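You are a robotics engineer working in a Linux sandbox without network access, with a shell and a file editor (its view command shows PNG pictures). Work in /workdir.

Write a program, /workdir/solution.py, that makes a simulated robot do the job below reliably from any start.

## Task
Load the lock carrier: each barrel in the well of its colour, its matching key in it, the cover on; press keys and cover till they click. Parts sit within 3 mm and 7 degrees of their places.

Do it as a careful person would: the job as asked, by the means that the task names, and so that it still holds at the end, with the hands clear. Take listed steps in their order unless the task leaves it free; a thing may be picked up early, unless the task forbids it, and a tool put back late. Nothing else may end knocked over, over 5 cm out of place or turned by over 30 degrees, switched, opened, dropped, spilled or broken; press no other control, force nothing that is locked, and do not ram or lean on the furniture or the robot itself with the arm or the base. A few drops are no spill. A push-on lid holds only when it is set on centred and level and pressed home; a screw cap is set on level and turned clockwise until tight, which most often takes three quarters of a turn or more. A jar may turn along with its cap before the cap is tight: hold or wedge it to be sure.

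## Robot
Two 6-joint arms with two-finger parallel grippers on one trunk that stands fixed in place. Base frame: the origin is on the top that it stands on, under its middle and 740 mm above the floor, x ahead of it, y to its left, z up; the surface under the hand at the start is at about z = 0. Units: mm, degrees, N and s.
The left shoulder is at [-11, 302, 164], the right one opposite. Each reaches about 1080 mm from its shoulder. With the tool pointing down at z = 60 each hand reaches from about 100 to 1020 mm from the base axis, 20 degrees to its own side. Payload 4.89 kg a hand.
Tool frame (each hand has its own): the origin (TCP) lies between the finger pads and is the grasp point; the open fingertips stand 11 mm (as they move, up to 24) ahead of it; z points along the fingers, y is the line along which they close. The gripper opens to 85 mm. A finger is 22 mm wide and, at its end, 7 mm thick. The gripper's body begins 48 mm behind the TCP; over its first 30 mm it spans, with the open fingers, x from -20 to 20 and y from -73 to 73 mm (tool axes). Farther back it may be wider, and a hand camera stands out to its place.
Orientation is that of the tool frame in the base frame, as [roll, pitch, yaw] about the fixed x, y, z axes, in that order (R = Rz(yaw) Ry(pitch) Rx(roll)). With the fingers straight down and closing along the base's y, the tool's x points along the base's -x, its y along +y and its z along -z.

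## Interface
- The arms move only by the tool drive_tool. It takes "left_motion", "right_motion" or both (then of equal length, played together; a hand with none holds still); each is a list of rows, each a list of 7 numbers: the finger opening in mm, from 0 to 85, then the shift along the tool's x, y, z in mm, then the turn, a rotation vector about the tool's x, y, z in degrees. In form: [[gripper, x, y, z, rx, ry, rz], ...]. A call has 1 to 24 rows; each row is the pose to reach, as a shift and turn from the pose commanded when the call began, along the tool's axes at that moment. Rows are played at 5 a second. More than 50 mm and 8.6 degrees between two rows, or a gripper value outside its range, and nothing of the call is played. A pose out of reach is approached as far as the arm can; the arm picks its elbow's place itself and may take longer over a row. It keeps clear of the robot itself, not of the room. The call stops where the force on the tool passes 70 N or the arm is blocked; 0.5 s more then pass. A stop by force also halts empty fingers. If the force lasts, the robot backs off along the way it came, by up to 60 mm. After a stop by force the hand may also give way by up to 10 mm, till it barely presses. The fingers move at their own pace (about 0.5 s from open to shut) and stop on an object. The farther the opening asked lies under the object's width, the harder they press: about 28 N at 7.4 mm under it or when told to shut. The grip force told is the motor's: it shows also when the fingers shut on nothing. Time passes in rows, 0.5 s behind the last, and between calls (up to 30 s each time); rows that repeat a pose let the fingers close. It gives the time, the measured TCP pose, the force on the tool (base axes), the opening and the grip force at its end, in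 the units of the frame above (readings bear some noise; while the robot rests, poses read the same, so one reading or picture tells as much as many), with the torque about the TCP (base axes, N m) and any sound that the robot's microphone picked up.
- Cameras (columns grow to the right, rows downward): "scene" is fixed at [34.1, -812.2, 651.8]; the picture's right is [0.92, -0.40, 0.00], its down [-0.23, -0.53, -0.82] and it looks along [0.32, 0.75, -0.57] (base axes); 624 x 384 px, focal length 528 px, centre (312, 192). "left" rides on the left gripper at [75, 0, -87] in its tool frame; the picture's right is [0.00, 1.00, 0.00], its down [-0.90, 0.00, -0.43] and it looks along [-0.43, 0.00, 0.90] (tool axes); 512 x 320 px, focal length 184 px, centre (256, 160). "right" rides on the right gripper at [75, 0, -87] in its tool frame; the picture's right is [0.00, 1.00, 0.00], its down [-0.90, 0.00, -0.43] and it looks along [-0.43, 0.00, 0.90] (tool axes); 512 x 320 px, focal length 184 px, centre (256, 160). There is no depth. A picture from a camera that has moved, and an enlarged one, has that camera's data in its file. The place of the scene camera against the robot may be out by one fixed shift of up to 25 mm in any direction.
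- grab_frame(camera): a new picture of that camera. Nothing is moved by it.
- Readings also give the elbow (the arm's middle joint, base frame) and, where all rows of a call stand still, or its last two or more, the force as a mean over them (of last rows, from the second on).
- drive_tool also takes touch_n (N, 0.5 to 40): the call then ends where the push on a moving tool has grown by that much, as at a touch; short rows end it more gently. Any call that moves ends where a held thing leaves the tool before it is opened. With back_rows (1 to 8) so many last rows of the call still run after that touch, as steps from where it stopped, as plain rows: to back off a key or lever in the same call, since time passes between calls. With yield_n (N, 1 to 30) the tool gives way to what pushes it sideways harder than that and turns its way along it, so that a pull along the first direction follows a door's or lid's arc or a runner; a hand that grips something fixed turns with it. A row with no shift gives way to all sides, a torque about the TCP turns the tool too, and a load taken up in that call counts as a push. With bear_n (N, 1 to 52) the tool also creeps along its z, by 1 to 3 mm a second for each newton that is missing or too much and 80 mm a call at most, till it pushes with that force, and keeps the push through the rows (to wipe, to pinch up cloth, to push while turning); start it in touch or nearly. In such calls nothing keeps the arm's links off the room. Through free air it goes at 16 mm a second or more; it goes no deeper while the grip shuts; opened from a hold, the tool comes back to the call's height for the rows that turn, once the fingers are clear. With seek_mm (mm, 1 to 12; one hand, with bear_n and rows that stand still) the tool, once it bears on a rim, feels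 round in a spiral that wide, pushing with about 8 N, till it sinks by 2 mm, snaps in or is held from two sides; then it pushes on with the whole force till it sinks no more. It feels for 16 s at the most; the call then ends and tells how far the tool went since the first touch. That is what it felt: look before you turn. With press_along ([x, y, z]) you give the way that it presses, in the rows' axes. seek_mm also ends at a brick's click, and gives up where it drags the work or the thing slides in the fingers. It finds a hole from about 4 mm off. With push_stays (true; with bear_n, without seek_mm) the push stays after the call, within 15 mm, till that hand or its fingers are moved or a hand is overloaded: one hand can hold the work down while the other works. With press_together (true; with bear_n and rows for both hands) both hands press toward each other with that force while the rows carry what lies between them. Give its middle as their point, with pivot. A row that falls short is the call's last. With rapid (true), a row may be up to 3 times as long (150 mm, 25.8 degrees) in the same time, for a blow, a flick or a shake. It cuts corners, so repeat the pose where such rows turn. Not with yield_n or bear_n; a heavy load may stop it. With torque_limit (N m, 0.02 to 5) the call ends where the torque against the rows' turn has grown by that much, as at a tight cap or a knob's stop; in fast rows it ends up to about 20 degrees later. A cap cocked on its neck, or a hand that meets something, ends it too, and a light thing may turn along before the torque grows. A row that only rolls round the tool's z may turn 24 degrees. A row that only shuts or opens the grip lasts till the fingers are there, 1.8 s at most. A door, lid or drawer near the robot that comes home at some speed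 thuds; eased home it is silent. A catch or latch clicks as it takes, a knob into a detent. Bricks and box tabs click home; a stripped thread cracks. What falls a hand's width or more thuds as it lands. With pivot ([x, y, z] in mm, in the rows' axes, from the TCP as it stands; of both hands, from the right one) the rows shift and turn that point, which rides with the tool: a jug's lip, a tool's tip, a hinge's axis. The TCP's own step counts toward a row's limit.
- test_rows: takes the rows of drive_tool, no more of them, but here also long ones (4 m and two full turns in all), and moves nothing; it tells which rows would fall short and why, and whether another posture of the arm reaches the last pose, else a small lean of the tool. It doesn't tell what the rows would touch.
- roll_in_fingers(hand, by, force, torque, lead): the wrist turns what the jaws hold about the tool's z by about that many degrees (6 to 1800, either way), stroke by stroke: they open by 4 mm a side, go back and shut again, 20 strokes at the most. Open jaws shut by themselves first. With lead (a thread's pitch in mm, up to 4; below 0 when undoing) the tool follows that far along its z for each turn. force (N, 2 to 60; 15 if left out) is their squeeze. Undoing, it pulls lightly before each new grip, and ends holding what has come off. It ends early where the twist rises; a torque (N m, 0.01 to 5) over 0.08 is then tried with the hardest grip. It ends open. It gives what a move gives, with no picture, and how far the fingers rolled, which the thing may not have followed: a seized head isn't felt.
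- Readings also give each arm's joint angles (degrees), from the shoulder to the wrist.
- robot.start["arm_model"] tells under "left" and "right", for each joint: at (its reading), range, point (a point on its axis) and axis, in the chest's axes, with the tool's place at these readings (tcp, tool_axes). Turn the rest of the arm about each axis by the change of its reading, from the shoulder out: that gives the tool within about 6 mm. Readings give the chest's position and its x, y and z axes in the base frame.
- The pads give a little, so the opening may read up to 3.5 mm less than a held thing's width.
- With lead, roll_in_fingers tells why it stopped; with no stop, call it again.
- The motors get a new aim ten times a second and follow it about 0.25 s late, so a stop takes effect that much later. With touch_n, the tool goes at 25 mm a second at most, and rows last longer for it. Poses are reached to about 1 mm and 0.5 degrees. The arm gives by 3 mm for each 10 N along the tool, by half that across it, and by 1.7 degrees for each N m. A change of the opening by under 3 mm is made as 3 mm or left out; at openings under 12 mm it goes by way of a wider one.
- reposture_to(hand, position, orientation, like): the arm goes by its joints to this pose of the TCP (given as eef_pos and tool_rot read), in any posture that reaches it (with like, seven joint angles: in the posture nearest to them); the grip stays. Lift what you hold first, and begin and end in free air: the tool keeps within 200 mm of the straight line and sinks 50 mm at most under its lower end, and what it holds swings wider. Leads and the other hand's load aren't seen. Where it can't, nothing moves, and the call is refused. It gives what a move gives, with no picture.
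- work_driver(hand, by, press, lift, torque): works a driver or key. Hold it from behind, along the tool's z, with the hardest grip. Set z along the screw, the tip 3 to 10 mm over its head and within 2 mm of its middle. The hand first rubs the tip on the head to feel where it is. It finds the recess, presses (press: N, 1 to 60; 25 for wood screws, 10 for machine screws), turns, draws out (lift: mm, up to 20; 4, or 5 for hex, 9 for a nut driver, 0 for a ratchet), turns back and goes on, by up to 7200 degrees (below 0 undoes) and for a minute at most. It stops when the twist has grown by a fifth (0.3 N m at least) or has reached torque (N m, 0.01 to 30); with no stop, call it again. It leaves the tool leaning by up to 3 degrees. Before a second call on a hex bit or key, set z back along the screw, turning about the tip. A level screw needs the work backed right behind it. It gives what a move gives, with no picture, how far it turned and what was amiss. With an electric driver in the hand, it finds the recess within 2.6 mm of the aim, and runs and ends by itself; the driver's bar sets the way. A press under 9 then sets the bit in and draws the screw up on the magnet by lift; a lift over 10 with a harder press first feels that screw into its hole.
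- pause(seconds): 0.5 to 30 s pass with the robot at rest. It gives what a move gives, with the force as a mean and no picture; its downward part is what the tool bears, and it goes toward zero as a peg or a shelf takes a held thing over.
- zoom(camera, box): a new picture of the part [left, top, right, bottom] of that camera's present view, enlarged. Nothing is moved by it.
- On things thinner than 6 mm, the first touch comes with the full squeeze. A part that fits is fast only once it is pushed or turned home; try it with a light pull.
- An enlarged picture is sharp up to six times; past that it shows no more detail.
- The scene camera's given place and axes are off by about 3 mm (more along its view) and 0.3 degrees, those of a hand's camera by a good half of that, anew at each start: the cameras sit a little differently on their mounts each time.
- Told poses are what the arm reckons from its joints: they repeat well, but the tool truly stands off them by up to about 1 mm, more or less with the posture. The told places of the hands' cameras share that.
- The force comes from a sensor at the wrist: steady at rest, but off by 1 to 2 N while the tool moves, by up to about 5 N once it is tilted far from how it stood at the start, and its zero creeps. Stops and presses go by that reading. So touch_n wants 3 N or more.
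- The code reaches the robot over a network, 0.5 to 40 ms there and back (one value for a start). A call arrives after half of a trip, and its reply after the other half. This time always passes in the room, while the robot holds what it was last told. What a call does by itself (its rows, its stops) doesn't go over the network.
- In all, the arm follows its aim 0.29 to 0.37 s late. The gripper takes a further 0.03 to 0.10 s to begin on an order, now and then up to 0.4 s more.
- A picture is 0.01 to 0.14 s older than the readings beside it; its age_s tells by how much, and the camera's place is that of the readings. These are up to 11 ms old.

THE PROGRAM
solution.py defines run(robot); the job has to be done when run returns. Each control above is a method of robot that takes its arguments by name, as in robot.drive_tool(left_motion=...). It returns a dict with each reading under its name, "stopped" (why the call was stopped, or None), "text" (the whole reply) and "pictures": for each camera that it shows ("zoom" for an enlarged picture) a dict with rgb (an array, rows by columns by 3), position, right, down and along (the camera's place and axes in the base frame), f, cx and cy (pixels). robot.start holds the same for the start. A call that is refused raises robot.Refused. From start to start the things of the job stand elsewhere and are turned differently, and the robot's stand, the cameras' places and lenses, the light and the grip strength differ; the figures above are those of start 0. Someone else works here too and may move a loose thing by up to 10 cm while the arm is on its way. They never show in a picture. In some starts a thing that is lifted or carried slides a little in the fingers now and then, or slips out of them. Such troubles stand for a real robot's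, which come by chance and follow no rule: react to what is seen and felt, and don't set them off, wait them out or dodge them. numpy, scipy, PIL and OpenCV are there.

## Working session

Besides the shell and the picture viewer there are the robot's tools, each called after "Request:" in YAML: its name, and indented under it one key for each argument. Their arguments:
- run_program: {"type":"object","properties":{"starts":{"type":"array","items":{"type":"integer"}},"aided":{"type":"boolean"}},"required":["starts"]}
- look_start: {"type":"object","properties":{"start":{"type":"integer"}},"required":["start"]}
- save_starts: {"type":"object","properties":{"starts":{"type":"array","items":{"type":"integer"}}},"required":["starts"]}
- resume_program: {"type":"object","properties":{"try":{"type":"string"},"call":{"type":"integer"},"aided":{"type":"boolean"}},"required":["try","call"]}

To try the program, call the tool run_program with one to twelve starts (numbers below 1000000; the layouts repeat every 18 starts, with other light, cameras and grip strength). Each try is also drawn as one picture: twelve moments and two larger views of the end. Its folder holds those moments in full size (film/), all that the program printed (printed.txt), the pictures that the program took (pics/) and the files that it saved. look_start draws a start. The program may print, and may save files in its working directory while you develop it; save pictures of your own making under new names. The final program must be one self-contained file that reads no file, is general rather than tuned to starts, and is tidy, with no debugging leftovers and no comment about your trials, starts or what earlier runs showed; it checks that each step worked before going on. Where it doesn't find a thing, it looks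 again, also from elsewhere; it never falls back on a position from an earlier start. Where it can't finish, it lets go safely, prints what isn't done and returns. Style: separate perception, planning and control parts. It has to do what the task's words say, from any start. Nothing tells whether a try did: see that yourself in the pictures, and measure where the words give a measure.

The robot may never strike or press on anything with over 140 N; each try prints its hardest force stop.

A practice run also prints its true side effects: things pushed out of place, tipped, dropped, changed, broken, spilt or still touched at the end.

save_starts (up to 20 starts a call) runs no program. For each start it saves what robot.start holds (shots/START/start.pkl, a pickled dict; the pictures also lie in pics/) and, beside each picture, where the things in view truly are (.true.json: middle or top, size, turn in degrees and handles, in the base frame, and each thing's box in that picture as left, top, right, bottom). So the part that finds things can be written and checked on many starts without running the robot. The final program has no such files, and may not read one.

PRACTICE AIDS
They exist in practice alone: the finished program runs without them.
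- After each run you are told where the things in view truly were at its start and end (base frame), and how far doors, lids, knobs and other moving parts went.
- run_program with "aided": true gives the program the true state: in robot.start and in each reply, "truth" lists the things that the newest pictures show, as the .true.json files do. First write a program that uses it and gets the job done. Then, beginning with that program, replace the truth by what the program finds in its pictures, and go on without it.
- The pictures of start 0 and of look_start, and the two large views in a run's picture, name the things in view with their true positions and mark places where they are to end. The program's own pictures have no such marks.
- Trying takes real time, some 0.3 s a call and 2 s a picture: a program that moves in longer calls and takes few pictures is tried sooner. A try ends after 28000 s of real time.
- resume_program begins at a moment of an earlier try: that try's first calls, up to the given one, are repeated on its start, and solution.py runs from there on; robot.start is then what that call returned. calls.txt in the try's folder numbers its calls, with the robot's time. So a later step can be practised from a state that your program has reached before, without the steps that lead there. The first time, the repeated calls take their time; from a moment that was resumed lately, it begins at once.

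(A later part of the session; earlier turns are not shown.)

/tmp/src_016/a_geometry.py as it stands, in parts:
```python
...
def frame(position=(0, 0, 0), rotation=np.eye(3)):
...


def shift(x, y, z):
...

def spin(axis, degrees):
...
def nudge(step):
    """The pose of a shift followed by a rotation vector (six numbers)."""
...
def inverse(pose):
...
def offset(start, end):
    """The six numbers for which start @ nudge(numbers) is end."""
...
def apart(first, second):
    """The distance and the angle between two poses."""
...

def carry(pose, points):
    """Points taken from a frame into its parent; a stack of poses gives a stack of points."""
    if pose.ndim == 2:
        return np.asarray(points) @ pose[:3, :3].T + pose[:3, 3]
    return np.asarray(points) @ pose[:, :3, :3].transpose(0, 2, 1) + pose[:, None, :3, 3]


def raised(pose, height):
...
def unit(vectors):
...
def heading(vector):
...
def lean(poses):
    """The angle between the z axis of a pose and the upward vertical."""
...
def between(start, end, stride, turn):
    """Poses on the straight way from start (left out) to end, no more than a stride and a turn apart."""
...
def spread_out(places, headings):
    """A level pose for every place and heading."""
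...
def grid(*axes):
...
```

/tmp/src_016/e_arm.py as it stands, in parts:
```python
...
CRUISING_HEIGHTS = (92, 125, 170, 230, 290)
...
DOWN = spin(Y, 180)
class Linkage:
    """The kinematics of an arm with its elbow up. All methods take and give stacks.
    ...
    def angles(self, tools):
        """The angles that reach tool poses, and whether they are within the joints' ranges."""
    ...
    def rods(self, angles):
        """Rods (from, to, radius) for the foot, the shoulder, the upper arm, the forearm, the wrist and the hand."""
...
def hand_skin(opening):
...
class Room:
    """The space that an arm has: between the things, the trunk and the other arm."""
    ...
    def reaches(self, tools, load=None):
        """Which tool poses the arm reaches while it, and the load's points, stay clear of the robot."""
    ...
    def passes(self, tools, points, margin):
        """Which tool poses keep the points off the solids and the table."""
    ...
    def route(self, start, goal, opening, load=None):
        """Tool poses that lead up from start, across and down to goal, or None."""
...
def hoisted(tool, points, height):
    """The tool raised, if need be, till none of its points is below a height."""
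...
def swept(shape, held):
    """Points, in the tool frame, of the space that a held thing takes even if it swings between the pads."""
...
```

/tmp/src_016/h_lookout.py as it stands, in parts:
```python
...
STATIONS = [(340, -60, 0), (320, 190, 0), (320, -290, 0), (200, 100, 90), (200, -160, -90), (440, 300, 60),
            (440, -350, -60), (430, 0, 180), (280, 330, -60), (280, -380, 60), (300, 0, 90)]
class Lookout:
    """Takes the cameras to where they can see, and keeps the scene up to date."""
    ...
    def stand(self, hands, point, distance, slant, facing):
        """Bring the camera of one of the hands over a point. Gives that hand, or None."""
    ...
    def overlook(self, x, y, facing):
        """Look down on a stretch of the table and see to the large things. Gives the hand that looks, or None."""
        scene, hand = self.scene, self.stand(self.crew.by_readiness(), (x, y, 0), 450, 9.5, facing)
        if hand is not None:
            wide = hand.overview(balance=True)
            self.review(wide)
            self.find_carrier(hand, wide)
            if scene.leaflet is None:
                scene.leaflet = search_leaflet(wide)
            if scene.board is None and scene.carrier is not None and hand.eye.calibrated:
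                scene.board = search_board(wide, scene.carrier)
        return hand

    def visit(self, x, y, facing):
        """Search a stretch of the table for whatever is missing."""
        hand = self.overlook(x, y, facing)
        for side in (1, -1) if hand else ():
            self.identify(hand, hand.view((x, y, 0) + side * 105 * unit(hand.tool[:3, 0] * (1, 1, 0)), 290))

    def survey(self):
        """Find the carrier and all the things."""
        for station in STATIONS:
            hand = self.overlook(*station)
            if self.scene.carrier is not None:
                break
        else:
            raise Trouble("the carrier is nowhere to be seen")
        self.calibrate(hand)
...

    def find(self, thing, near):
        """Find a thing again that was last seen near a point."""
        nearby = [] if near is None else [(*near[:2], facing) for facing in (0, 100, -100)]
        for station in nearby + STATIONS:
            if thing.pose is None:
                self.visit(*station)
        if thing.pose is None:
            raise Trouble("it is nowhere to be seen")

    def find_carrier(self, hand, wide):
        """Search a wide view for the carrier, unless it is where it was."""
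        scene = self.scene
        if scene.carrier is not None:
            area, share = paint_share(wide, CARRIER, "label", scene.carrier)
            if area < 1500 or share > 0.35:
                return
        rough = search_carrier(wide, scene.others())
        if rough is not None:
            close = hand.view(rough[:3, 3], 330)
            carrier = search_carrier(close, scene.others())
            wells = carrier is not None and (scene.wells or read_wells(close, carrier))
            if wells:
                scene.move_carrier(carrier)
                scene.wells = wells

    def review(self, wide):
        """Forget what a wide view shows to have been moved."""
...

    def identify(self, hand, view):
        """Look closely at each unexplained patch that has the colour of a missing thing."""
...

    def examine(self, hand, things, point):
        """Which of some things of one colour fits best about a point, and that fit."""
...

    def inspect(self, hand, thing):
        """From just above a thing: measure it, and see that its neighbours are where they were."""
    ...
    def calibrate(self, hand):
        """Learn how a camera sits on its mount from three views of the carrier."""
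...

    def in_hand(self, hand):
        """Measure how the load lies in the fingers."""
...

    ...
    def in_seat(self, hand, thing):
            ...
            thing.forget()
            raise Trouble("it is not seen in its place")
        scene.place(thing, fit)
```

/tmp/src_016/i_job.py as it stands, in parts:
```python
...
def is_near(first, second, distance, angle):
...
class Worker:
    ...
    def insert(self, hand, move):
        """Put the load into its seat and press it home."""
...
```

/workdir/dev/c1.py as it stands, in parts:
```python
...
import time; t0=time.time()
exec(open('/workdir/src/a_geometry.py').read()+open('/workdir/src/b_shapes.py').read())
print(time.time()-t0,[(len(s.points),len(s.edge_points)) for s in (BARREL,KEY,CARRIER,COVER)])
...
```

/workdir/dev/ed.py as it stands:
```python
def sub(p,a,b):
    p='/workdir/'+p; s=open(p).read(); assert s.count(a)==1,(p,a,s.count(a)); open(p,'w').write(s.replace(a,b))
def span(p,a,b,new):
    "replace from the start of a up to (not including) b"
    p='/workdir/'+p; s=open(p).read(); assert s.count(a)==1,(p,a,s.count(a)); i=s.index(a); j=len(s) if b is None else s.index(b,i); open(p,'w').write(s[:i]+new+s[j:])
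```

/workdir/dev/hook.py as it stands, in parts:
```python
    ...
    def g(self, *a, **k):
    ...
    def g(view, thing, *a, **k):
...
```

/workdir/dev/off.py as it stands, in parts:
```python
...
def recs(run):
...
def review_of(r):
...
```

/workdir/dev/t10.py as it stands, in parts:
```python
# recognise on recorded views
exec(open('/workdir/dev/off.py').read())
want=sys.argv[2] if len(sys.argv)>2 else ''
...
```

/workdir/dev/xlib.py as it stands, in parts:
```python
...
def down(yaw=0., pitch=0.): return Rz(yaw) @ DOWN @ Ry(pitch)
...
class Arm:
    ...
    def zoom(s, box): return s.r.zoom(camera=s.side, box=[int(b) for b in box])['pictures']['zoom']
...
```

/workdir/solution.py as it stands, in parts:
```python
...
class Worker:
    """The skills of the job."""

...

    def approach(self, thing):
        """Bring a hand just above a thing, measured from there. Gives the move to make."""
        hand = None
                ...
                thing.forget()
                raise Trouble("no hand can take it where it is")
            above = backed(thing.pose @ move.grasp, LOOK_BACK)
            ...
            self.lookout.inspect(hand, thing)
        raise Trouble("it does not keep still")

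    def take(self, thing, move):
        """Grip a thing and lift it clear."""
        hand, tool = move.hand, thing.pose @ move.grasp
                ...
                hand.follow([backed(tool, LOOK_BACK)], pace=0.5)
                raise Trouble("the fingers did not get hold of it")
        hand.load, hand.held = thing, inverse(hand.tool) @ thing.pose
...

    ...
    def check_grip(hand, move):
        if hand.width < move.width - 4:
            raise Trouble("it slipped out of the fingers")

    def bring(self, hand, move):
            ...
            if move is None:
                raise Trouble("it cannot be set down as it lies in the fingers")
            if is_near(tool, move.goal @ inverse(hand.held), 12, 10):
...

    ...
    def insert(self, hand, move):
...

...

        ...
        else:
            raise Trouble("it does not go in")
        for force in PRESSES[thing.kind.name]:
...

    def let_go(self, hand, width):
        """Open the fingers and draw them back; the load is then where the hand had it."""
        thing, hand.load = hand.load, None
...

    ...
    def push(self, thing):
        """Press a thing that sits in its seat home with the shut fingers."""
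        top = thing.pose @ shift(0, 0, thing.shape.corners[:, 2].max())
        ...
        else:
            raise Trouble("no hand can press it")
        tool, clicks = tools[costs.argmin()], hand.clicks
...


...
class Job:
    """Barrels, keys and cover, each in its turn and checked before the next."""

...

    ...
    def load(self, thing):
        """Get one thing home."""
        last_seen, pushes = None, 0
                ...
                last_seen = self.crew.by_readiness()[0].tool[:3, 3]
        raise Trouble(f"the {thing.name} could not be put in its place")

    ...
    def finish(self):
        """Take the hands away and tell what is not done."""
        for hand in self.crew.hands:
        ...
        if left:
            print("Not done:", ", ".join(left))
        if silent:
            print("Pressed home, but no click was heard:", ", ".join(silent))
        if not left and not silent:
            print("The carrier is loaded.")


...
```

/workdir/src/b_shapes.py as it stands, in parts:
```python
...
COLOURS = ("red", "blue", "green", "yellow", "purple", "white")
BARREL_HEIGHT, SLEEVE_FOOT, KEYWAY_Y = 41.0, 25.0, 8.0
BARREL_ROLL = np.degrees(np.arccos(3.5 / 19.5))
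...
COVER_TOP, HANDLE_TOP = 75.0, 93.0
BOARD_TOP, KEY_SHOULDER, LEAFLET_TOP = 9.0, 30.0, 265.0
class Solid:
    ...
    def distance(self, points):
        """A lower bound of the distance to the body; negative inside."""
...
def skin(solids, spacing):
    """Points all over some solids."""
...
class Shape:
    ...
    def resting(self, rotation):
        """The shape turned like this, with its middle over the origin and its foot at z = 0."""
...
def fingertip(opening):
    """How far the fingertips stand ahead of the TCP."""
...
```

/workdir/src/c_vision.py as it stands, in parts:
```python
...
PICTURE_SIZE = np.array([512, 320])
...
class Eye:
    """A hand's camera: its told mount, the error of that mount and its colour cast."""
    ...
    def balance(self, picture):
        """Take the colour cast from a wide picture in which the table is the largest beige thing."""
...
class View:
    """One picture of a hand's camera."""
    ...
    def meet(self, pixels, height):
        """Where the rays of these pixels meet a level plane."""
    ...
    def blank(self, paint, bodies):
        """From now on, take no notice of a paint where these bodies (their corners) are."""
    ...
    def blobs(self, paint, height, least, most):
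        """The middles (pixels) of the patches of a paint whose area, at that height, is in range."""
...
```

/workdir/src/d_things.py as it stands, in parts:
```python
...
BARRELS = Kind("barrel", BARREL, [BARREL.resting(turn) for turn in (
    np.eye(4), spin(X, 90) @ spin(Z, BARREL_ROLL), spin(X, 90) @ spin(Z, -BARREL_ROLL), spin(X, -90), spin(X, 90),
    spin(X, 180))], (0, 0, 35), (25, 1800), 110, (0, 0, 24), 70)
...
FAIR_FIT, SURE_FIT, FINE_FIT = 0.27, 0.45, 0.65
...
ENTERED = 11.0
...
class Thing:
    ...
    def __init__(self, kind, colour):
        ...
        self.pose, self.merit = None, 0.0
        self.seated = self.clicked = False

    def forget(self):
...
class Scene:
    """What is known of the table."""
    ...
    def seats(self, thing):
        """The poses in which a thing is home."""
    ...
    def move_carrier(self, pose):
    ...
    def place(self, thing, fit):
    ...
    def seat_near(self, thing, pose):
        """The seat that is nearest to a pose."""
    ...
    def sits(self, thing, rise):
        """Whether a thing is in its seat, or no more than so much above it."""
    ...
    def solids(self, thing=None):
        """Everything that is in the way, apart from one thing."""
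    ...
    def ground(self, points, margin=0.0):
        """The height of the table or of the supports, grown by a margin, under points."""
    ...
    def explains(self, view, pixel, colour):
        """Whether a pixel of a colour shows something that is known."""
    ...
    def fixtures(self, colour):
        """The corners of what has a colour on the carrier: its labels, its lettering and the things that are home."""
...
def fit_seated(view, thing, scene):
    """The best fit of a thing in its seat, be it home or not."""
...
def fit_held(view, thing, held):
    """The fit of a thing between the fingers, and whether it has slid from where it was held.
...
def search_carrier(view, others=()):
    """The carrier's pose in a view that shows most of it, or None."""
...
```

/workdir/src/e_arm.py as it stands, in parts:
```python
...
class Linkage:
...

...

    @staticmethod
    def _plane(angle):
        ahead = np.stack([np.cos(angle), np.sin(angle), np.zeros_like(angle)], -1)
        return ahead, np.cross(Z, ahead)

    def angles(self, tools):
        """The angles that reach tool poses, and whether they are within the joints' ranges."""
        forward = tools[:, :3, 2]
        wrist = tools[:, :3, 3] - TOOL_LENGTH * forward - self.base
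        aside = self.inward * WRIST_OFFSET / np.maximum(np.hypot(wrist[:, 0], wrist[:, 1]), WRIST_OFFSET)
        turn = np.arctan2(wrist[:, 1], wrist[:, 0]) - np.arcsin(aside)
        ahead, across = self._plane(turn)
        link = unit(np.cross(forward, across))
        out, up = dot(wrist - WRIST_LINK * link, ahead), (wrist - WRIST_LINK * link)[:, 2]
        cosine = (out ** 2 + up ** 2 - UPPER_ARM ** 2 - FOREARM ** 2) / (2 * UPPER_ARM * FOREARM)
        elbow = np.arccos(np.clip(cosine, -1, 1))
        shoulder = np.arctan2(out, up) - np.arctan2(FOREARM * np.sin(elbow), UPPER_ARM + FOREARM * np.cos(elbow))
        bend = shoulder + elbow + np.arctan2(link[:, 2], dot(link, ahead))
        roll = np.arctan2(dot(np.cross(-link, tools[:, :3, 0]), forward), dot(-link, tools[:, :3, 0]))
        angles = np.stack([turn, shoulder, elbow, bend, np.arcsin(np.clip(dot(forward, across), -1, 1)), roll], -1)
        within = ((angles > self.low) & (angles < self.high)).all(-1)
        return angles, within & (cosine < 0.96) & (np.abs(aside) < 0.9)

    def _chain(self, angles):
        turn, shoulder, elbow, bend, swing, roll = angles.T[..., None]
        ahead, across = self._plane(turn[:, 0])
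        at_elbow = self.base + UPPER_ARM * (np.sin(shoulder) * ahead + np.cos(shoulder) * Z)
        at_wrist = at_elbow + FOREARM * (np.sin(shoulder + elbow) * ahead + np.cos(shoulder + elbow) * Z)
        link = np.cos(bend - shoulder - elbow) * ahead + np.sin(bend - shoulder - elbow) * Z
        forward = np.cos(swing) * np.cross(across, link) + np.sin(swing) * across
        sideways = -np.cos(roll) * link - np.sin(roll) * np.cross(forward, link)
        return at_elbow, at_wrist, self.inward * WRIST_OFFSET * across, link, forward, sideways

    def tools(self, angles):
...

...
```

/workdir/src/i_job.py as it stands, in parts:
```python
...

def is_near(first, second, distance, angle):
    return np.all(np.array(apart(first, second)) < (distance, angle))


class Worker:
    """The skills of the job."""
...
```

```bash
cd /workdir; cat > src/f_plan.py <<'E'


# ======================================================================================
# Planning: grasps
# ======================================================================================

# A way to hold a thing, in its own frame: the line along which the fingers close, a line across that, the middle
# between the pads, the width, points of the two faces, the lowest z for the fingertips, and a cost.
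Pinch = namedtuple("Pinch", "axis across middle width faces lowest cost")
# Tool poses in the frame of a thing that hold it by one pinch, the opening to come with, and their costs.
Grasps = namedtuple("Grasps", "width opening tools costs")
# How much wider than the thing the fingers open, how far the hand keeps from others, and how it may dodge them.
Care = namedtuple("Care", "play margin dodges")

ROOMY = Care(14.0, 3.0, [(0, 0, 0)])
CRAMPED = Care(6.0, 0.7, grid((0, -7, 7), [0], (0, -4)))
REACH_PAST, FLOOR_GAP, LEAVING_PLAY, LOOK_BACK = 7.0, 1.2, 7.0, 75.0


def barrel_pinch(angle, height, lowest, cost):
    axis = carry(spin(Z, angle), X)
    ends = [max(KEYWAY_Y * Y + 8.5 * outward, -11.5 * Y + 5 * outward, key=outward.dot) for outward in (axis, -axis)]
    faces = [end + np.outer(np.arange(BARREL_HEIGHT), Z) for end in ends]
    return Pinch(axis, Z, np.mean(ends, axis=0) + height * Z, axis @ (ends[0] - ends[1]), faces, lowest, cost)


def flat_pinch(axis, across, middle, size, lowest, cost):
    """The size is that between the faces, then that of a face at right angles to and along the line across."""
    width, breadth, height = size
    face = grid(np.linspace(-breadth, breadth, 9) / 2, np.linspace(-height, height, 13) / 2) @ (np.cross(across, axis), across)
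    return Pinch(axis, across, np.array(middle, float), width, [middle + face + side * axis * width / 2 for side in (1, -1)],
                 lowest, cost)


PINCHES = {
    "barrel": [barrel_pinch(0, 32, 24.5, 0), barrel_pinch(90, 32, 24.5, 3), barrel_pinch(0, 24, 6, 2),
               barrel_pinch(BARREL_ROLL, 24, 6, 3), barrel_pinch(-BARREL_ROLL, 24, 6, 3),
               flat_pinch(Z, Y, (0, 3, BARREL_HEIGHT / 2), (BARREL_HEIGHT, 10, 26), -np.inf, 6)],
    "key": [flat_pinch(Y, Z, (0, 0, 13), (22, 3, 18), 4, 0), flat_pinch(X, Z, (0, 0, 13), (7, 18, 18), 5, 6)],
    "cover": [flat_pinch(Y, Z, (0, 0, 84), (14, 20, 12), COVER_TOP + 1.5, 0),
              flat_pinch(X, Z, (0, 0, 84), (70, 8, 12), COVER_TOP + 1.5, 3)]}
# How far the tool may lean against a thing's own axis to put it home.
HOMING_LEAN = {"barrel": 37, "key": 67, "cover": 20}


def opening_for(width, play):
    return min(85, round(width + play))


def backed(tools, distance):
    return tools @ shift(0, 0, -distance)


def hold(tool, pinch):
    """The length (mm) over which the pads touch, on the side where it is shorter."""
    lengths = []
    for face in pinch.faces:
        across, _, along = carry(inverse(tool), face).T
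        touched = (np.abs(across) < 10.5) & (np.abs(along - fingertip(pinch.width) + 19) < 18.5)
        lengths.append(np.hypot(np.ptp(across[touched]), np.ptp(along[touched])) if touched.any() else 0.0)
    return min(lengths)


def grasps_of(thing, pose, pinch, care):
    """The grasps from above that a pinch gives on a thing at a pose."""
    tip, foot = fingertip(pinch.width), carry(pose, thing.shape.corners)[:, 2].min()
    tips = grid((-11, 11), (-pinch.width / 2 - 7.5, pinch.width / 2 + 7.5), [tip])
    opening, tools, costs = opening_for(pinch.width, care.play), [], []
    for axis, tilt, dodge in itertools.product((pinch.axis, -pinch.axis), range(-180, 180, 15), care.dodges):
        tool = frame(pinch.middle, np.c_[np.cross(pinch.across, axis), axis, -pinch.across]) @ spin(Y, tilt)
        if lean(pose @ tool) < 100:
            continue
        tool = hoisted(tool @ frame(dodge) @ shift(0, 0, REACH_PAST - tip), tips, pinch.lowest)
        tool = inverse(pose) @ hoisted(pose @ tool, tips, foot + FLOOR_GAP)
        length = hold(tool, pinch)
        if length > 2.5 and min(solid.distance(carry(tool, hand_skin(opening))).min() for solid in thing.shape.blocks) > 0.5:
            tools.append(tool)
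            costs.append(pinch.cost + 20 / length + np.linalg.norm(dodge) / 5)
    return Grasps(pinch.width, opening, np.reshape(tools, (-1, 4, 4)), np.array(costs))


def sight_costs(hand, tools):
    """What it costs that the camera looks at the TCP from a low angle."""
    upward = unit(tools[:, :3, :3] @ hand.eye.mount[:3, 3])[:, 2]
    return np.maximum(np.degrees(np.arccos(upward)) - 55, 0) / 6


def stance_costs(room, tools, width, opening, margin):
    """What it costs to take or leave a thing at tool poses; infinite where the arm can't."""
    costs = ((180 - lean(tools)) / 30) ** 2
    for poses in (tools, backed(tools, LOOK_BACK), raised(tools, 90)):
        live = np.flatnonzero(np.isfinite(costs))
        costs[live[~room.reaches(poses[live])]] = np.inf
    stances = [(backed(tools, back), opening) for back in (0, 15, 40, LOOK_BACK)]
    for poses, gap in stances + [(raised(tools, up), round(width)) for up in (0, 20, 50)]:
        live = np.flatnonzero(np.isfinite(costs))
        gaps = room.gaps(raised(poses[live], margin), hand_skin(gap))
        free = (gaps.min(1) > margin) & (carry(poses[live], hand_skin(gap))[..., 2].min(1) > 0)
        costs[live] += np.where(free, (np.maximum(12 - gaps, 0) ** 2).sum(1) / 90, np.inf)
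    return costs


# ======================================================================================
# Planning: moves
# ======================================================================================

# A hand comes with an opening, takes a thing of some width by a grasp (the tool in the thing's frame)
# and brings it to a goal: home, or a spot on the table.
Move = namedtuple("Move", "cost hand width opening grasp goal home")


def travel_costs(linkage, first, second):
    return 0.4 * np.abs(linkage.angles(first)[0] - linkage.angles(second)[0]).max(1)


def alike(tools, tool):
    """Which tool poses are much the same as one."""
    gaps = np.abs(tools - tool)
    return (gaps[:, :3, :3].max((1, 2)) < 0.16) & (gaps.max((1, 2)) < 15)


def failure_costs(hand, tools):
    return 3.0 * sum(alike(tools, failed) for failed in hand.failures)


class Planner:
    """Chooses the hand, the grasp and the goal for the next move of a thing."""

    def __init__(self, scene, hands):
        self.scene, self.hands = scene, hands

    def room(self, hand, thing=None):
        """The space of a hand while the other rests, without the thing that it handles."""
        other, = (other for other in self.hands if other is not hand)
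        return Room(hand.linkage, self.scene.solids(thing), other.linkage.rods(other.linkage.angles(other.rest[None])[0]))

    def viewpoints(self, hand, point, distance, slant, facing):
        """Tool poses whose camera sees a point from a distance, those nearest to a heading first.

        The slant is the angle between the line of sight and the tool's z axis.
        """
        room, camera = self.room(hand), hand.eye.mount[:3, 3] + distance * carry(spin(Y, -slant), Z)
        turns = sorted(itertools.product(range(-60, 61, 15), (10, 25, -5)), key=lambda turn: abs(turn[0]) + 2 * abs(turn[1] - 11))
        tools = np.array([frame(point) @ spin(Z, facing + yaw) @ DOWN @ spin(Y, pitch) @ frame(-camera) for yaw, pitch in turns])
        tools = tools[room.reaches(tools)]
        return tools[room.passes(tools, hand_skin(85), 18.0)]

    def picks(self, thing, pose, care):
        """For each hand and pinch: the grasps that the hand can take on a thing at a pose."""
        options = [grasps_of(thing, pose, pinch, care) for pinch in PINCHES[thing.kind.name]]
        picks = []
        for hand in self.hands:
            room = self.room(hand, thing)
            for width, opening, grasps, costs in options:
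                tools = pose @ grasps
                costs = costs + stance_costs(room, tools, width, opening, care.margin) + sight_costs(hand, tools)
                costs += travel_costs(hand.linkage, tools, hand.tool[None]) + failure_costs(hand, tools)
                costs += 2.0 * (not hand.working) - 1.5 * alike(backed(tools, LOOK_BACK), hand.tool)
                picks.append((hand, room, Grasps(width, opening, grasps[np.isfinite(costs)], costs[np.isfinite(costs)])))
        return picks

    def moves(self, thing, pose, picks, goals, home, margin):
        """The moves of a thing from a pose to any of the goals, the cheapest first."""
        moves = []
        for hand, room, (width, opening, grasps, costs) in picks:
            for grasp, cost in zip(grasps, costs):
                if home and lean(grasp) < 180 - HOMING_LEAN[thing.kind.name]:
                    continue
                tools = goals @ grasp
                totals = cost + stance_costs(room, tools, width, opening_for(width, LEAVING_PLAY), margin)
                totals += travel_costs(hand.linkage, tools, (pose @ grasp)[None]) + failure_costs(hand, tools)
                totals += sight_costs(hand, tools) if home else np.linalg.norm(goals[:, :2, 3] - pose[:2, 3], axis=1) / 150
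                moves += [Move(total, hand, width, opening, grasp, goal, home) for total, goal in zip(totals, goals) if total < np.inf]
        return sorted(moves, key=lambda move: move.cost)

    def spots(self, thing, rest, count=90):
        """Poses of a thing on open, level ground, spread over the middle of the table."""
        shape, scene = thing.shape, self.scene
        poses = spread_out(grid(np.arange(210, 451, 30), np.arange(-390, 391, 30), [0]), range(0, 360, 30)) @ rest
        points = carry(poses, shape.skin[::5])
        heights = scene.ground(points, 12).max(1)
        core = 0.7 * points + 0.3 * points.mean(1, keepdims=True)
        poses[:, 2, 3] += heights
        poses = poses[(heights <= BOARD_TOP) & (scene.ground(core, -8).min(1) == heights)]
        tall = Room(None, [solid for solid in scene.solids(thing) if solid.high[2] > BOARD_TOP + 2], [])
        poses = poses[tall.gaps(poses, shape.skin[::5], 40.0).min(1) > 30]
        order = np.linalg.norm(poses[:, :2, 3] - (320, 0), axis=1) + np.random.default_rng(2).uniform(0, 400, len(poses))
        return poses[np.argsort(order)[:count]]

    def set_downs(self, thing, pose, picks):
        """For each way to set a thing down (upright, as it is, on its side): the moves to open spots."""
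        rests = [thing.kind.rests[0], thing.shape.resting(frame(rotation=pose[:3, :3])), *thing.kind.rests[1:2]]
        return (self.moves(thing, pose, picks, self.spots(thing, rest), False, 4.0) for rest in rests)

    def search(self, thing, pose, stops, care=ROOMY):
        """The first move on a way home with at most so many stops on the table, or None."""
        picks = self.picks(thing, pose, care)
        for move in self.moves(thing, pose, picks, self.scene.seats(thing), True, 1.0):
            return move
        options = list(self.set_downs(thing, pose, picks)) if stops else []
        for further, moves in itertools.product(range(stops), options):
            for move in moves[:2 if further else 15]:
                if self.search(thing, move.goal, further):
                    return move
        return None

    def plan(self, thing):
        """The next move of a thing: home if that can be, else to a spot where it can be taken anew; or None."""
        return self.search(thing, thing.pose, 2) or self.search(thing, thing.pose, 2, CRAMPED)

    def onward(self, hand, move):
        """A move kept up for the load as it lies in the fingers now, else one that sets the load down; or None."""
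        thing, pose = hand.load, hand.tool @ hand.held
        picks = [(hand, self.room(hand, thing), Grasps(move.width, move.opening, inverse(hand.held)[None], [0.0]))]
        goals = self.scene.seats(thing) if move.home else np.reshape([] if move.goal is None else move.goal, (-1, 4, 4))
        for moves in itertools.chain([self.moves(thing, pose, picks, goals, move.home, 0.0)], self.set_downs(thing, pose, picks)):
            if moves:
                return moves[0]
        return None
E
cat > src/g_hand.py <<'E'


# ======================================================================================
# Control: the hands
# ======================================================================================

class Trouble(Exception):
    """A step did not work out."""


@contextlib.contextmanager
def blamed_on(hand, tool):
    """If what follows does not work out, the planner is to shun this pose of the hand."""
    try:
        yield
    except Trouble:
        hand.failures.append(tool)
        raise


class Hand:
    """An arm with its gripper and its camera.

    While it has a load, gripped is that thing's pose in the tool frame as it was taken, and held as it was last seen.
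    """

    def __init__(self, robot, side):
        self.robot, self.side = robot, side
        self.linkage = Linkage(robot.start["arm_model"][side], robot.start["chest position"])
        self.clicks, self.working, self.failures = 0, True, []
        self.load = self.gripped = self.held = None
        self._read(robot.start)
        self.aim, self.opening = self.tool, 85.0
        self.eye = Eye(robot.start["pictures"][side], self.tool)
        self.rest = shift(490, -430 * self.linkage.inward, 330) @ DOWN

    def _read(self, reply):
        turn = Rotation.from_euler("xyz", reply[f"{self.side}_tool_rot"], degrees=True)
        self.tool = frame(reply[f"{self.side}_eef_pos"], turn.as_matrix())
        self.width = reply[f"{self.side}_gripper_width"]
        self.clicks += any(word in str(reply.get("heard")) for word in ("snap", "click"))

    def _rows(self, poses):
        """Poses as rows, their rotation vectors running on without a jump."""
        rows, turn = [], np.zeros(3)
        for pose in poses:
            step = offset(self.aim, pose)
            turn = min(step[3:], step[3:] - 360 * unit(step[3:]), key=lambda option: np.linalg.norm(option - turn))
            rows.append([float(self.opening), *step[:3].tolist(), *turn.tolist()])
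        return {f"{self.side}_motion": rows}

    def _drive(self, poses, **options):
        """One call. Gives why it was stopped, or None."""
        try:
            reply = self.robot.drive_tool(**self._rows(poses), **options)
        except self.robot.Refused as refusal:
            raise Trouble(f"the {self.side} arm refused a move: {refusal}") from refusal
        self._read(reply)
        lag = offset(poses[-1], self.tool)
        followed = not reply["stopped"] and np.abs(lag).max() < 1.5
        self.aim = poses[-1] @ nudge(0.4 * lag) if followed else self.tool
        return reply["stopped"]

    def can_follow(self, poses):
        """Whether the robot itself finds a way within reach."""
        picked = np.unique(np.linspace(0, len(poses) - 1, 24).round().astype(int))
        try:
            return "fall short" not in self.robot.test_rows(**self._rows([poses[k] for k in picked]))["text"]
        except self.robot.Refused:
            return True

    def follow(self, waypoints, pace=1.0):
        """Move through free air."""
        fine = [self.aim]
        for waypoint in waypoints:
            fine += between(fine[-1], waypoint, 8 * pace, 1.3 * pace)
        poses = [self.aim]
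        for pose, following in zip(fine[1:], fine[2:]):
            if not is_near(poses[-1], following, 44 * pace, 7 * pace):
                poses.append(pose)
        poses = poses[1:] + [fine[-1]] * 3
        while poses:
            count = next((k for k, pose in enumerate(poses[:24]) if apart(self.aim, pose)[1] > 105), min(len(poses), 24))
            stopped = self._drive(poses[:count])
            if stopped:
                raise Trouble(f"the {self.side} arm {stopped}")
            if not is_near(self.tool, poses[count - 1], 12, 5):
                raise Trouble(f"the {self.side} arm fell short")
            poses = poses[count:]

    def feel(self, goal):
        """Move straight and slowly. Gives whether something was touched on the way."""
        poses = between(self.aim, goal, 4.0, 2.0)
        return any(self._drive(poses[first:first + 24], touch_n=4.0) for first in range(0, len(poses), 24))

    def press(self, force, **options):
        """Push straight down with a force."""
        downward = self.aim[:3, :3].T @ -Z
        self._drive([self.aim] * 6, bear_n=force, press_along=downward.tolist(), **options)

    def grip(self, opening):
        self.opening = opening
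        self._drive([self.aim] * 3)

    def _see(self, picture):
        view = View(self.eye, picture, self.width)
        self.tool = view.tool
        return view

    def overview(self, balance=False):
        """The camera's whole picture."""
        picture = self.robot.grab_frame(camera=self.side)["pictures"][self.side]
        if balance:
            self.eye.balance(picture)
        return self._see(picture)

    def view(self, point, span):
        """A picture enlarged about a point, so that its height covers about so many mm there."""
        local = carry(inverse(self.tool @ self.eye.mount), point)
        local[2] = max(local[2], 30.0)
        size = np.clip(round(span * self.eye.focal / local[2] / 5), 11, 64) * np.array([8, 5])
        corner = np.clip(np.round((PICTURE_SIZE - size) / 2 + self.eye.focal * local[:2] / local[2]), 0, PICTURE_SIZE - size)
        reply = self.robot.zoom(camera=self.side, box=[int(edge) for edge in (*corner, *(corner + size))])
        return self._see(reply["pictures"]["zoom"])


class Crew:
    """Both hands. One works while the other rests."""

    def __init__(self, robot, scene):
        self.hands = [Hand(robot, side) for side in ("left", "right")]
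        self.planner = Planner(scene, self.hands)

    def rise(self):
        """Lift the hands above everything on the table, before any of it is known."""
        for hand in self.hands:
            hand.follow([hoisted(hand.tool, hand_skin(85), LEAFLET_TOP + 50)])

    def by_readiness(self):
        return sorted(self.hands, key=lambda hand: not hand.working)

    def park(self, hand):
        if hand.working:
            self._go(hand, hand.rest, hand.opening)
            hand.working = False

    def travel(self, hand, goal, opening):
        """Bring a hand over the things to a pose."""
        for other in self.hands:
            if other is not hand:
                self.park(other)
        hand.working = True
        self._go(hand, goal, opening)

    def _go(self, hand, goal, opening):
        load = None if hand.load is None else swept(hand.load.shape, hand.held)
        room = self.planner.room(hand, hand.load)
        way = room.route(hand.tool, goal, max(hand.width, opening), load)
        if way is None or not hand.can_follow(way):
            raise Trouble(f"the {hand.side} arm finds no way")
        hand.opening = opening
        hand.follow(way)
E
python - <<'E'
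import sys; sys.path.insert(0,'/workdir/dev')
from ed import *
sub('src/a_geometry.py','''def carry(pose, points):''','''def is_near(first, second, distance, angle):
    return np.all(np.array(apart(first, second)) <= (distance, angle))


def carry(pose, points):''')
E
```

```text
(no output)
```

```bash
cd /workdir; python - <<'E'
import sys; sys.path.insert(0,'/workdir/dev')
from ed import *
span('src/f_plan.py','    def onward(self, hand, move):',None,'''    def _holding(self, hand, move):
        """The load of a hand, its pose, and the one grasp that the hand has on it."""
        grasps = Grasps(move.width, move.opening, inverse(hand.held)[None], [0.0])
        return hand.load, hand.tool @ hand.held, [(hand, self.room(hand, hand.load), grasps)]

    def aside(self, hand, move):
        """A move that sets the load of a hand down on an open spot, or None."""
        return next((moves[0] for moves in self.set_downs(*self._holding(hand, move)) if moves), None)

    def onward(self, hand, move):
        """A move kept up for the load as it lies in the fingers now, else one that sets it aside; or None."""
        goals = self.scene.seats(hand.load) if move.home else move.goal[None]
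        moves = self.moves(*self._holding(hand, move), goals, move.home, 0.0)
        return moves[0] if moves else self.aside(hand, move)
''')
span('src/h_lookout.py','    def visit(self, x, y, facing):','    def survey','''    def visit(self, x, y, facing):
        """Search a stretch of the table for whatever is missing or unsure."""
        hand = self.overlook(x, y, facing)
        for side in (1, -1) if hand else ():
            self.identify(hand, hand.view((x, y, 0) + side * 105 * unit(hand.tool[:3, 0] * (1, 1, 0)), 290), SURE_FIT)

''')
span('src/h_lookout.py','    def find(self, thing, near):','    def find_carrier','''    def find(self, thing, near):
        """Find a thing again that was last seen near a point."""
        if np.linalg.norm((near - self.scene.seats(thing)[0, :3, 3])[:2]) < 100 and self.look_at_seat(thing):
            return
        nearby = [(*near[:2], facing) for facing in (0, 100, -100)]
        for k, station in enumerate(nearby + STATIONS):
            self.visit(*station)
            if thing.merit > SURE_FIT or (thing.pose is not None and k >= 2):
                return
        if not self.look_at_seat(thing):
            raise Trouble("it is nowhere to be seen")

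    def look_at_seat(self, thing):
        """Whether a thing is seen in its seat from either long side of the carrier."""
        for turn in (0, 180):
            seat = self.scene.seats(thing)[0]
            point = carry(seat, thing.kind.anchor)
            hand = self.stand(self.crew.by_readiness(), point, 210, 40, heading(seat[:3, 1]) + turn)
            if hand is not None:
                with contextlib.suppress(Trouble):
                    self.follow_carrier(hand, seat[:3, 3])
                    if self.in_seat(hand, thing):
                        return True
        return False

''')
span('src/h_lookout.py','    def identify(self, hand, view):','    def examine','''    def identify(self, hand, view, enough):
        """Look closely at each unexplained patch that has the colour of a thing whose fit isn't good enough."""
        for colour in ("maroon", *COLOURS):
            things = [thing for thing in self.scene.things if thing.colour == colour and not thing.seated and thing is not hand.load]
            view.blank(colour, self.scene.fixtures(colour))
            for pixel in view.blobs(colour, 35, *things[0].kind.patch)[:10] if things else []:
                if any(thing.merit < enough for thing in things) and not self.scene.explains(view, pixel, colour):
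                    thing, fit = self.examine(hand, things, view.meet(pixel, 35))
                    if fit.merit > max(FAIR_FIT, thing.merit):
                        self.scene.place(thing, fit)

''')
sub('src/h_lookout.py','''        self.review(wide)
        self.identify(hand, wide)
''','''        self.review(wide)
        self.find_carrier(hand, wide)
        self.identify(hand, wide, FAIR_FIT)
''')
span('src/h_lookout.py','    def in_hand(self, hand):',None,'''    @staticmethod
    def in_hand(hand):
        """Measure how the load lies in the fingers. Where it is hard to see, the grasp itself has to tell."""
        thing = hand.load
        view = hand.view(carry(hand.tool @ hand.gripped, thing.kind.held_point), thing.kind.held_span)
        fit, slid = fit_held(view, thing, hand.gripped)
        hand.held = inverse(view.tool) @ fit.pose if fit.merit > FAIR_FIT else hand.gripped
        if slid and fit.merit > FINE_FIT:
            hand.gripped = hand.held

    def follow_carrier(self, hand, point):
        """Measure the carrier round a point, and search for it if it is not where it was."""
        scene, view = self.scene, hand.view(point, 130)
        others = scene.others(hand.load) + ([(hand.load.shape, hand.tool @ hand.held)] if hand.load else [])
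        carrier = follow_carrier(view, scene.carrier, others)
        if carrier is None:
            carrier = search_carrier(hand.overview(), others)
        for facing in (0, 60, -60):
            if carrier is None and self.stand([hand], scene.carrier[:3, 3], 400, 0, facing):
                carrier = search_carrier(hand.view(scene.carrier[:3, 3], 420), scene.others(hand.load))
        if carrier is None:
            raise Trouble("the carrier is no longer where it was")
        scene.move_carrier(carrier)

    def in_seat(self, hand, thing):
        """Whether a thing is seen in its seat from where the hand is."""
        view = hand.view(carry(self.scene.seats(thing)[0], thing.kind.anchor), thing.kind.held_span)
        fit = fit_seated(view, thing, self.scene)
        self.scene.place(thing, fit)
        if fit.merit < SURE_FIT or not self.scene.sits(thing, ENTERED):
            thing.forget()
        return thing.pose is not None
''')
E
cat > src/i_job.py <<'E'


# ======================================================================================
# Control: taking, placing and pressing
# ======================================================================================

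LOW_HOVER = 27.0
SEEK_WIDTHS = (3, 4, 5)
# The forces that are tried in turn till a thing clicks: while it is held, and with the fingertips.
HELD_PRESSES = {"barrel": (), "key": (14, 24, 34), "cover": (14, 24, 34, 48)}
FINGER_PRESSES = {"barrel": (15,), "key": (15, 30, 42, 52), "cover": (15, 30, 42, 52)}


class Worker:
    """The skills of the job."""

    def __init__(self, scene, crew, lookout):
        self.scene, self.crew, self.lookout, self.planner = scene, crew, lookout, crew.planner

    def approach(self, thing):
        """Bring a hand just above a thing, measured from there. Gives the move to make."""
        hand = None
        for _ in range(6):
            move = self.planner.plan(thing)
            if move is None:
                thing.forget()
                raise Trouble("no hand can take it where it is")
            above = backed(thing.pose @ move.grasp, LOOK_BACK)
            if move.hand is hand and is_near(hand.tool, above, 25, 16):
                return move
            hand = move.hand
            self.lookout.calibrate(hand)
            with blamed_on(hand, backed(above, -LOOK_BACK)):
                self.crew.travel(hand, above, move.opening)
            self.lookout.inspect(hand, thing)
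        raise Trouble("it does not keep still")

    def take(self, thing, move):
        """Grip a thing and lift it clear."""
        hand, pose, tool = move.hand, thing.pose, thing.pose @ move.grasp
        hand.opening = move.opening
        thing.forget()
        with blamed_on(hand, tool):
            hand.follow([backed(tool, LOOK_BACK), backed(tool, 32)], pace=0.6)
            blocked = hand.feel(tool) and not is_near(hand.tool, tool, 3, 3)
            if not blocked:
                hand.grip(0)
            if blocked or abs(hand.width - move.width + 1) > 3:
                hand.grip(move.opening)
                hand.follow([backed(tool, LOOK_BACK)], pace=0.5)
                raise Trouble("the fingers did not get hold of it")
        hand.load = thing
        hand.gripped = hand.held = inverse(hand.tool) @ pose
        hand.follow([raised(hand.aim, 30)], pace=0.25)
        hand.follow([hoisted(hand.aim, swept(thing.shape, hand.held), CRUISING_HEIGHTS[0])], pace=0.6)
        self.check_grip(hand, move)

    @staticmethod
    def has_hold(hand, move):
        return hand.width > move.width - 4

    def check_grip(self, hand, move):
        if not self.has_hold(hand, move):
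            raise Trouble("it slipped out of the fingers")

    def hover(self, hand, move):
        """Bring the load over its goal: high up if it comes from afar, else just over it. Gives whether it is low."""
        tool = move.goal @ inverse(hand.held)
        over = raised(tool, hand.tool[2, 3] - tool[2, 3])
        low = is_near(hand.tool, over, 14, 16)
        with blamed_on(hand, tool):
            if low:
                hand.follow([over, raised(tool, LOW_HOVER)], pace=0.5)
            else:
                points = np.r_[hand_skin(round(move.width)), swept(hand.load.shape, hand.held)]
                self.crew.travel(hand, hoisted(tool, points, CRUISING_HEIGHTS[0]), 0)
        self.check_grip(hand, move)
        return low

    def line_up(self, hand, move):
        """Carry the load till it hangs just over its goal, both measured there. Gives the move as it then stands."""
        for _ in range(8):
            low, before = self.hover(hand, move), move.goal @ inverse(hand.held)
            self.lookout.in_hand(hand)
            if move.home:
                self.lookout.follow_carrier(hand, move.goal[:3, 3])
            move = self.planner.onward(hand, move)
            if move is None:
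                raise Trouble("it cannot be set down as it lies in the fingers")
            tool = move.goal @ inverse(hand.held)
            if low and is_near(before, tool, 2.5, 3) and is_near(hand.tool, raised(tool, LOW_HOVER), 5, 4):
                hand.follow([raised(tool, LOW_HOVER)], pace=0.3)
                return move
        raise Trouble("it does not keep still")

    def deliver(self, hand, move):
        """Lower the load onto its spot or into its seat. Gives the move as it then stands."""
        for width in SEEK_WIDTHS:
            move = self.line_up(hand, move)
            tool = move.goal @ inverse(hand.held)
            hand.feel(raised(tool, -6))
            self.check_grip(hand, move)
            if move.home and (hand.tool - tool)[2, 3] > ENTERED:
                hand.press(8, seek_mm=width)
            if not move.home or (hand.tool - tool)[2, 3] <= ENTERED:
                return move
            hand.follow([raised(hand.aim, LOW_HOVER + 4 - (hand.tool - tool)[2, 3])], pace=0.3)
        hand.failures.append(tool)
        raise Trouble("it does not go in")

    @staticmethod
    def press_home(hand, thing, forces, clicks):
        """Press harder and harder till more than so many clicks have been heard."""
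        for force in forces:
            if hand.clicks == clicks:
                hand.press(force)
        thing.clicked = hand.clicks > clicks

    @staticmethod
    def let_go(hand, move):
        """Open the fingers and draw them back; the load is then where the hand had it."""
        thing, hand.load = hand.load, None
        thing.pose = hand.tool @ hand.held
        hand.grip(opening_for(move.width, LEAVING_PLAY))
        hand.follow([backed(hand.aim, 25)], pace=0.25)
        hand.follow([backed(hand.aim, LOOK_BACK - 25)], pace=0.6)

    def put_down(self, hand, move):
        """Be rid of the load gently: on an open spot if that can be, else on whatever is under it."""
        with contextlib.suppress(Trouble):
            aside = self.planner.aside(hand, move) if self.has_hold(hand, move) else None
            if aside is not None:
                self.crew.travel(hand, raised(aside.goal @ inverse(hand.held), LOW_HOVER + 20), 0)
        if self.has_hold(hand, move):
            hand.feel(raised(hand.tool, -hand.tool[2, 3]))
        if self.has_hold(hand, move):
            self.let_go(hand, move)
        hand.load = None

    def transfer(self, thing):
        """Make one move with a thing. If that fails with the thing in the fingers, it is put down."""
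        move = self.approach(thing)
        hand, clicks = move.hand, move.hand.clicks
        try:
            self.take(thing, move)
            move = self.deliver(hand, move)
            self.press_home(hand, thing, HELD_PRESSES[thing.kind.name] if move.home else (), clicks)
            self.check_grip(hand, move)
            self.let_go(hand, move)
        finally:
            if hand.load:
                self.put_down(hand, move)
        if move.home and not self.lookout.in_seat(hand, thing):
            raise Trouble("it is not seen in its place")

    def push(self, thing):
        """Press a thing that sits in its seat home with the shut fingers."""
        top = carry(thing.pose, (0, 0, thing.shape.corners[:, 2].max()))
        tools = np.array([frame(top) @ spin(Z, heading(thing.pose[:3, 0]) + yaw) @ DOWN @ spin(Y, tilt) @ shift(0, 0, -fingertip(0))
                          for yaw, tilt in grid(range(0, 360, 90), (0, -15, 15))])
        for hand in self.crew.by_readiness():
            costs = stance_costs(self.planner.room(hand, thing), tools, 0, 0, 1.0) + sight_costs(hand, tools)
            if np.isfinite(costs).any():
                break
        else:
            raise Trouble("no hand can press it")
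        tool, clicks = tools[costs.argmin()], hand.clicks
        self.crew.travel(hand, raised(tool, 25), 0)
        hand.feel(raised(tool, -6))
        self.press_home(hand, thing, FINGER_PRESSES[thing.kind.name], clicks)
        thing.pushes += 1
        hand.follow([raised(hand.aim, 25), backed(tool, LOOK_BACK)], pace=0.5)
        hand.grip(40)
        if not self.lookout.in_seat(hand, thing):
            raise Trouble("it is not seen in its place")


# ======================================================================================
# The job
# ======================================================================================

ATTEMPTS = 14
MISHAPS = (Trouble, ArithmeticError, LookupError, TypeError, ValueError, cv2.error)


class Job:
    """Barrels, keys and cover, each in its turn and checked before the next."""

    def __init__(self, robot):
        self.scene = Scene()
        self.crew = Crew(robot, self.scene)
        self.lookout = Lookout(self.scene, self.crew)
        self.worker = Worker(self.scene, self.crew, self.lookout)

    def is_home(self, thing):
        """A thing is home if it is seen in its seat and has clicked, or is seen all the way down and needs no more pressing."""
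        if thing.pose is None or thing.merit < SURE_FIT:
            return False
        return self.scene.sits(thing, ENTERED if thing.clicked else 3.0) and (
            thing.clicked or thing.kind is BARRELS or thing.pushes >= 2)

    def load(self, thing):
        """Get one thing home."""
        for _ in range(ATTEMPTS):
            try:
                if thing.pose is None:
                    self.lookout.find(thing, self.crew.by_readiness()[0].tool[:3, 3])
                elif self.scene.sits(thing, ENTERED) and thing.pushes < 3:
                    self.worker.push(thing)
                else:
                    thing.clicked, thing.pushes = False, 0
                    self.worker.transfer(thing)
            except MISHAPS as mishap:
                print(f"{thing.name}: {mishap}")
            if self.is_home(thing):
                thing.seated = True
                return
        raise Trouble(f"the {thing.name} could not be put in its place")

    def do(self):
        self.crew.rise()
        self.lookout.survey()
        for thing in self.scene.things:
            self.load(thing)

    def finish(self):
        """Take the hands away and tell what is not done."""
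        for hand in self.crew.hands:
            with contextlib.suppress(Trouble):
                self.crew.park(hand)
        left = [thing.name for thing in self.scene.things if not thing.seated]
        silent = [thing.name for thing in self.scene.things if thing.seated and thing.kind is not BARRELS and not thing.clicked]
        if left:
            print("Not done:", ", ".join(left))
        if silent:
            print("Pressed home, but no click was heard:", ", ".join(silent))
        if not left and not silent:
            print("The carrier is loaded.")


def run(robot):
    job = Job(robot)
    try:
        job.do()
    except MISHAPS as mishap:
        print(f"Giving up: {mishap}")
    finally:
        job.finish()
E
python - <<'E'
import sys; sys.path.insert(0,'/workdir/dev')
from ed import *
sub('src/d_things.py','''        self.seated = self.clicked = False
''','''        self.seated, self.clicked, self.pushes = False, False, 0
''')
E
cat > dev/t11.py <<'E'
# seat hypotheses on the views taken after letting go
exec(open('/workdir/dev/off.py').read())
done=set()
for r in recs(sys.argv[1]):
    if r['what']!='refit' or r['view']['call'] in done: continue
    done.add(r['view']['call']); view,S,t=review_of(r)
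    f=fit_seated(view,t,S); seat=S.seat_near(t,f.pose); out='%d %s %.2f %s'%(r['view']['call'],t.name,f.merit,offset(seat,f.pose).round(1).tolist())
    if t.kind is BARRELS:
        t.pose=f.pose; t.seated=True; k=S.things[r['thing']+6]; g=fit_seated(view,k,S); out+='  | key there? %.2f'%g.merit
        n=S.things[r['thing']+1]
        if n.kind is BARRELS: out+=' next barrel? %.2f'%fit_seated(view,n,S).merit
    print(out,flush=True)
E
export OMP_NUM_THREADS=1; (python dev/t11.py runs/016_start3  > /tmp/a.txt &  python dev/t11.py runs/016_start10 > /tmp/b.txt; wait); cat /tmp/a.txt; echo; cat /tmp/b.txt
```

```text
76 red barrel 0.79 [0.4, 0.1, 0.1, 0.0, 0.1, 0.1]  | key there? 0.07 next barrel? 0.02
103 blue barrel 0.84 [-0.2, 0.0, -0.2, 0.0, 0.0, 0.7]  | key there? 0.12 next barrel? 0.00
126 green barrel 0.86 [-0.1, 0.6, 0.0, -0.1, 0.1, 0.5]  | key there? 0.10 next barrel? 0.00
151 yellow barrel 0.85 [-0.3, 0.5, -0.4, -0.2, -0.1, 0.4]  | key there? 0.46 next barrel? 0.08
175 purple barrel 0.83 [0.5, -0.4, -0.5, 0.1, 0.2, 0.2]  | key there? 0.05 next barrel? 0.02
198 white barrel 0.79 [-0.8, 0.6, -0.7, -0.2, -0.2, 1.5]  | key there? 0.11
291 red key 0.84 [0.0, -0.6, 0.5, -0.0, 0.0, -0.3]
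314 blue key 0.80 [-0.9, 0.5, 2.6, 0.0, -0.1, -1.7]
528 green key 0.83 [0.2, -0.3, 0.7, 0.1, 0.2, 0.1]
554 yellow key 0.86 [-0.3, 0.7, 0.3, -0.1, 0.2, -0.4]
593 purple key 0.88 [-0.1, -0.0, -0.7, 0.0, 0.3, 0.2]
616 white key 0.92 [1.2, -0.1, 2.2, -0.0, -0.0, 1.9]
664 cover 0.80 [-0.1, 0.1, 0.4, -0.1, 0.0, 0.2]
694 cover 0.77 [-0.2, 0.2, 0.3, -0.1, -0.1, 0.2]

70 red barrel 0.76 [0.1, -0.2, 0.4, 0.1, 0.0, 0.0]  | key there? 0.07 next barrel? 0.03
94 blue barrel 0.79 [0.6, 0.2, -0.0, -0.0, 0.1, 0.0]  | key there? 0.11 next barrel? 0.00
116 green barrel 0.78 [0.6, 0.5, 0.2, -0.1, 0.0, 0.1]  | key there? 0.11 next barrel? 0.00
138 yellow barrel 0.89 [0.2, 0.8, 0.8, -0.2, 0.0, -0.5]  | key there? 0.21 next barrel? 0.00
161 purple barrel 0.88 [-0.4, -0.0, 0.2, -0.0, 0.0, 0.6]  | key there? 0.12 next barrel? 0.00
183 white barrel 0.90 [-0.0, 0.1, 0.8, -0.0, -0.0, 0.2]  | key there? 0.16
207 red key 0.92 [0.1, 0.4, 1.4, -0.1, 0.2, -1.0]
245 blue key 0.82 [0.9, -0.1, 2.4, 0.1, 0.3, 0.0]
268 green key 0.76 [-0.6, -0.0, 0.4, 0.0, 0.3, 0.2]
292 yellow key 0.86 [1.0, 0.0, 2.0, 0.1, 0.2, 0.2]
325 purple key 0.90 [-0.4, -0.0, 0.8, -0.0, 0.4, -0.2]
```

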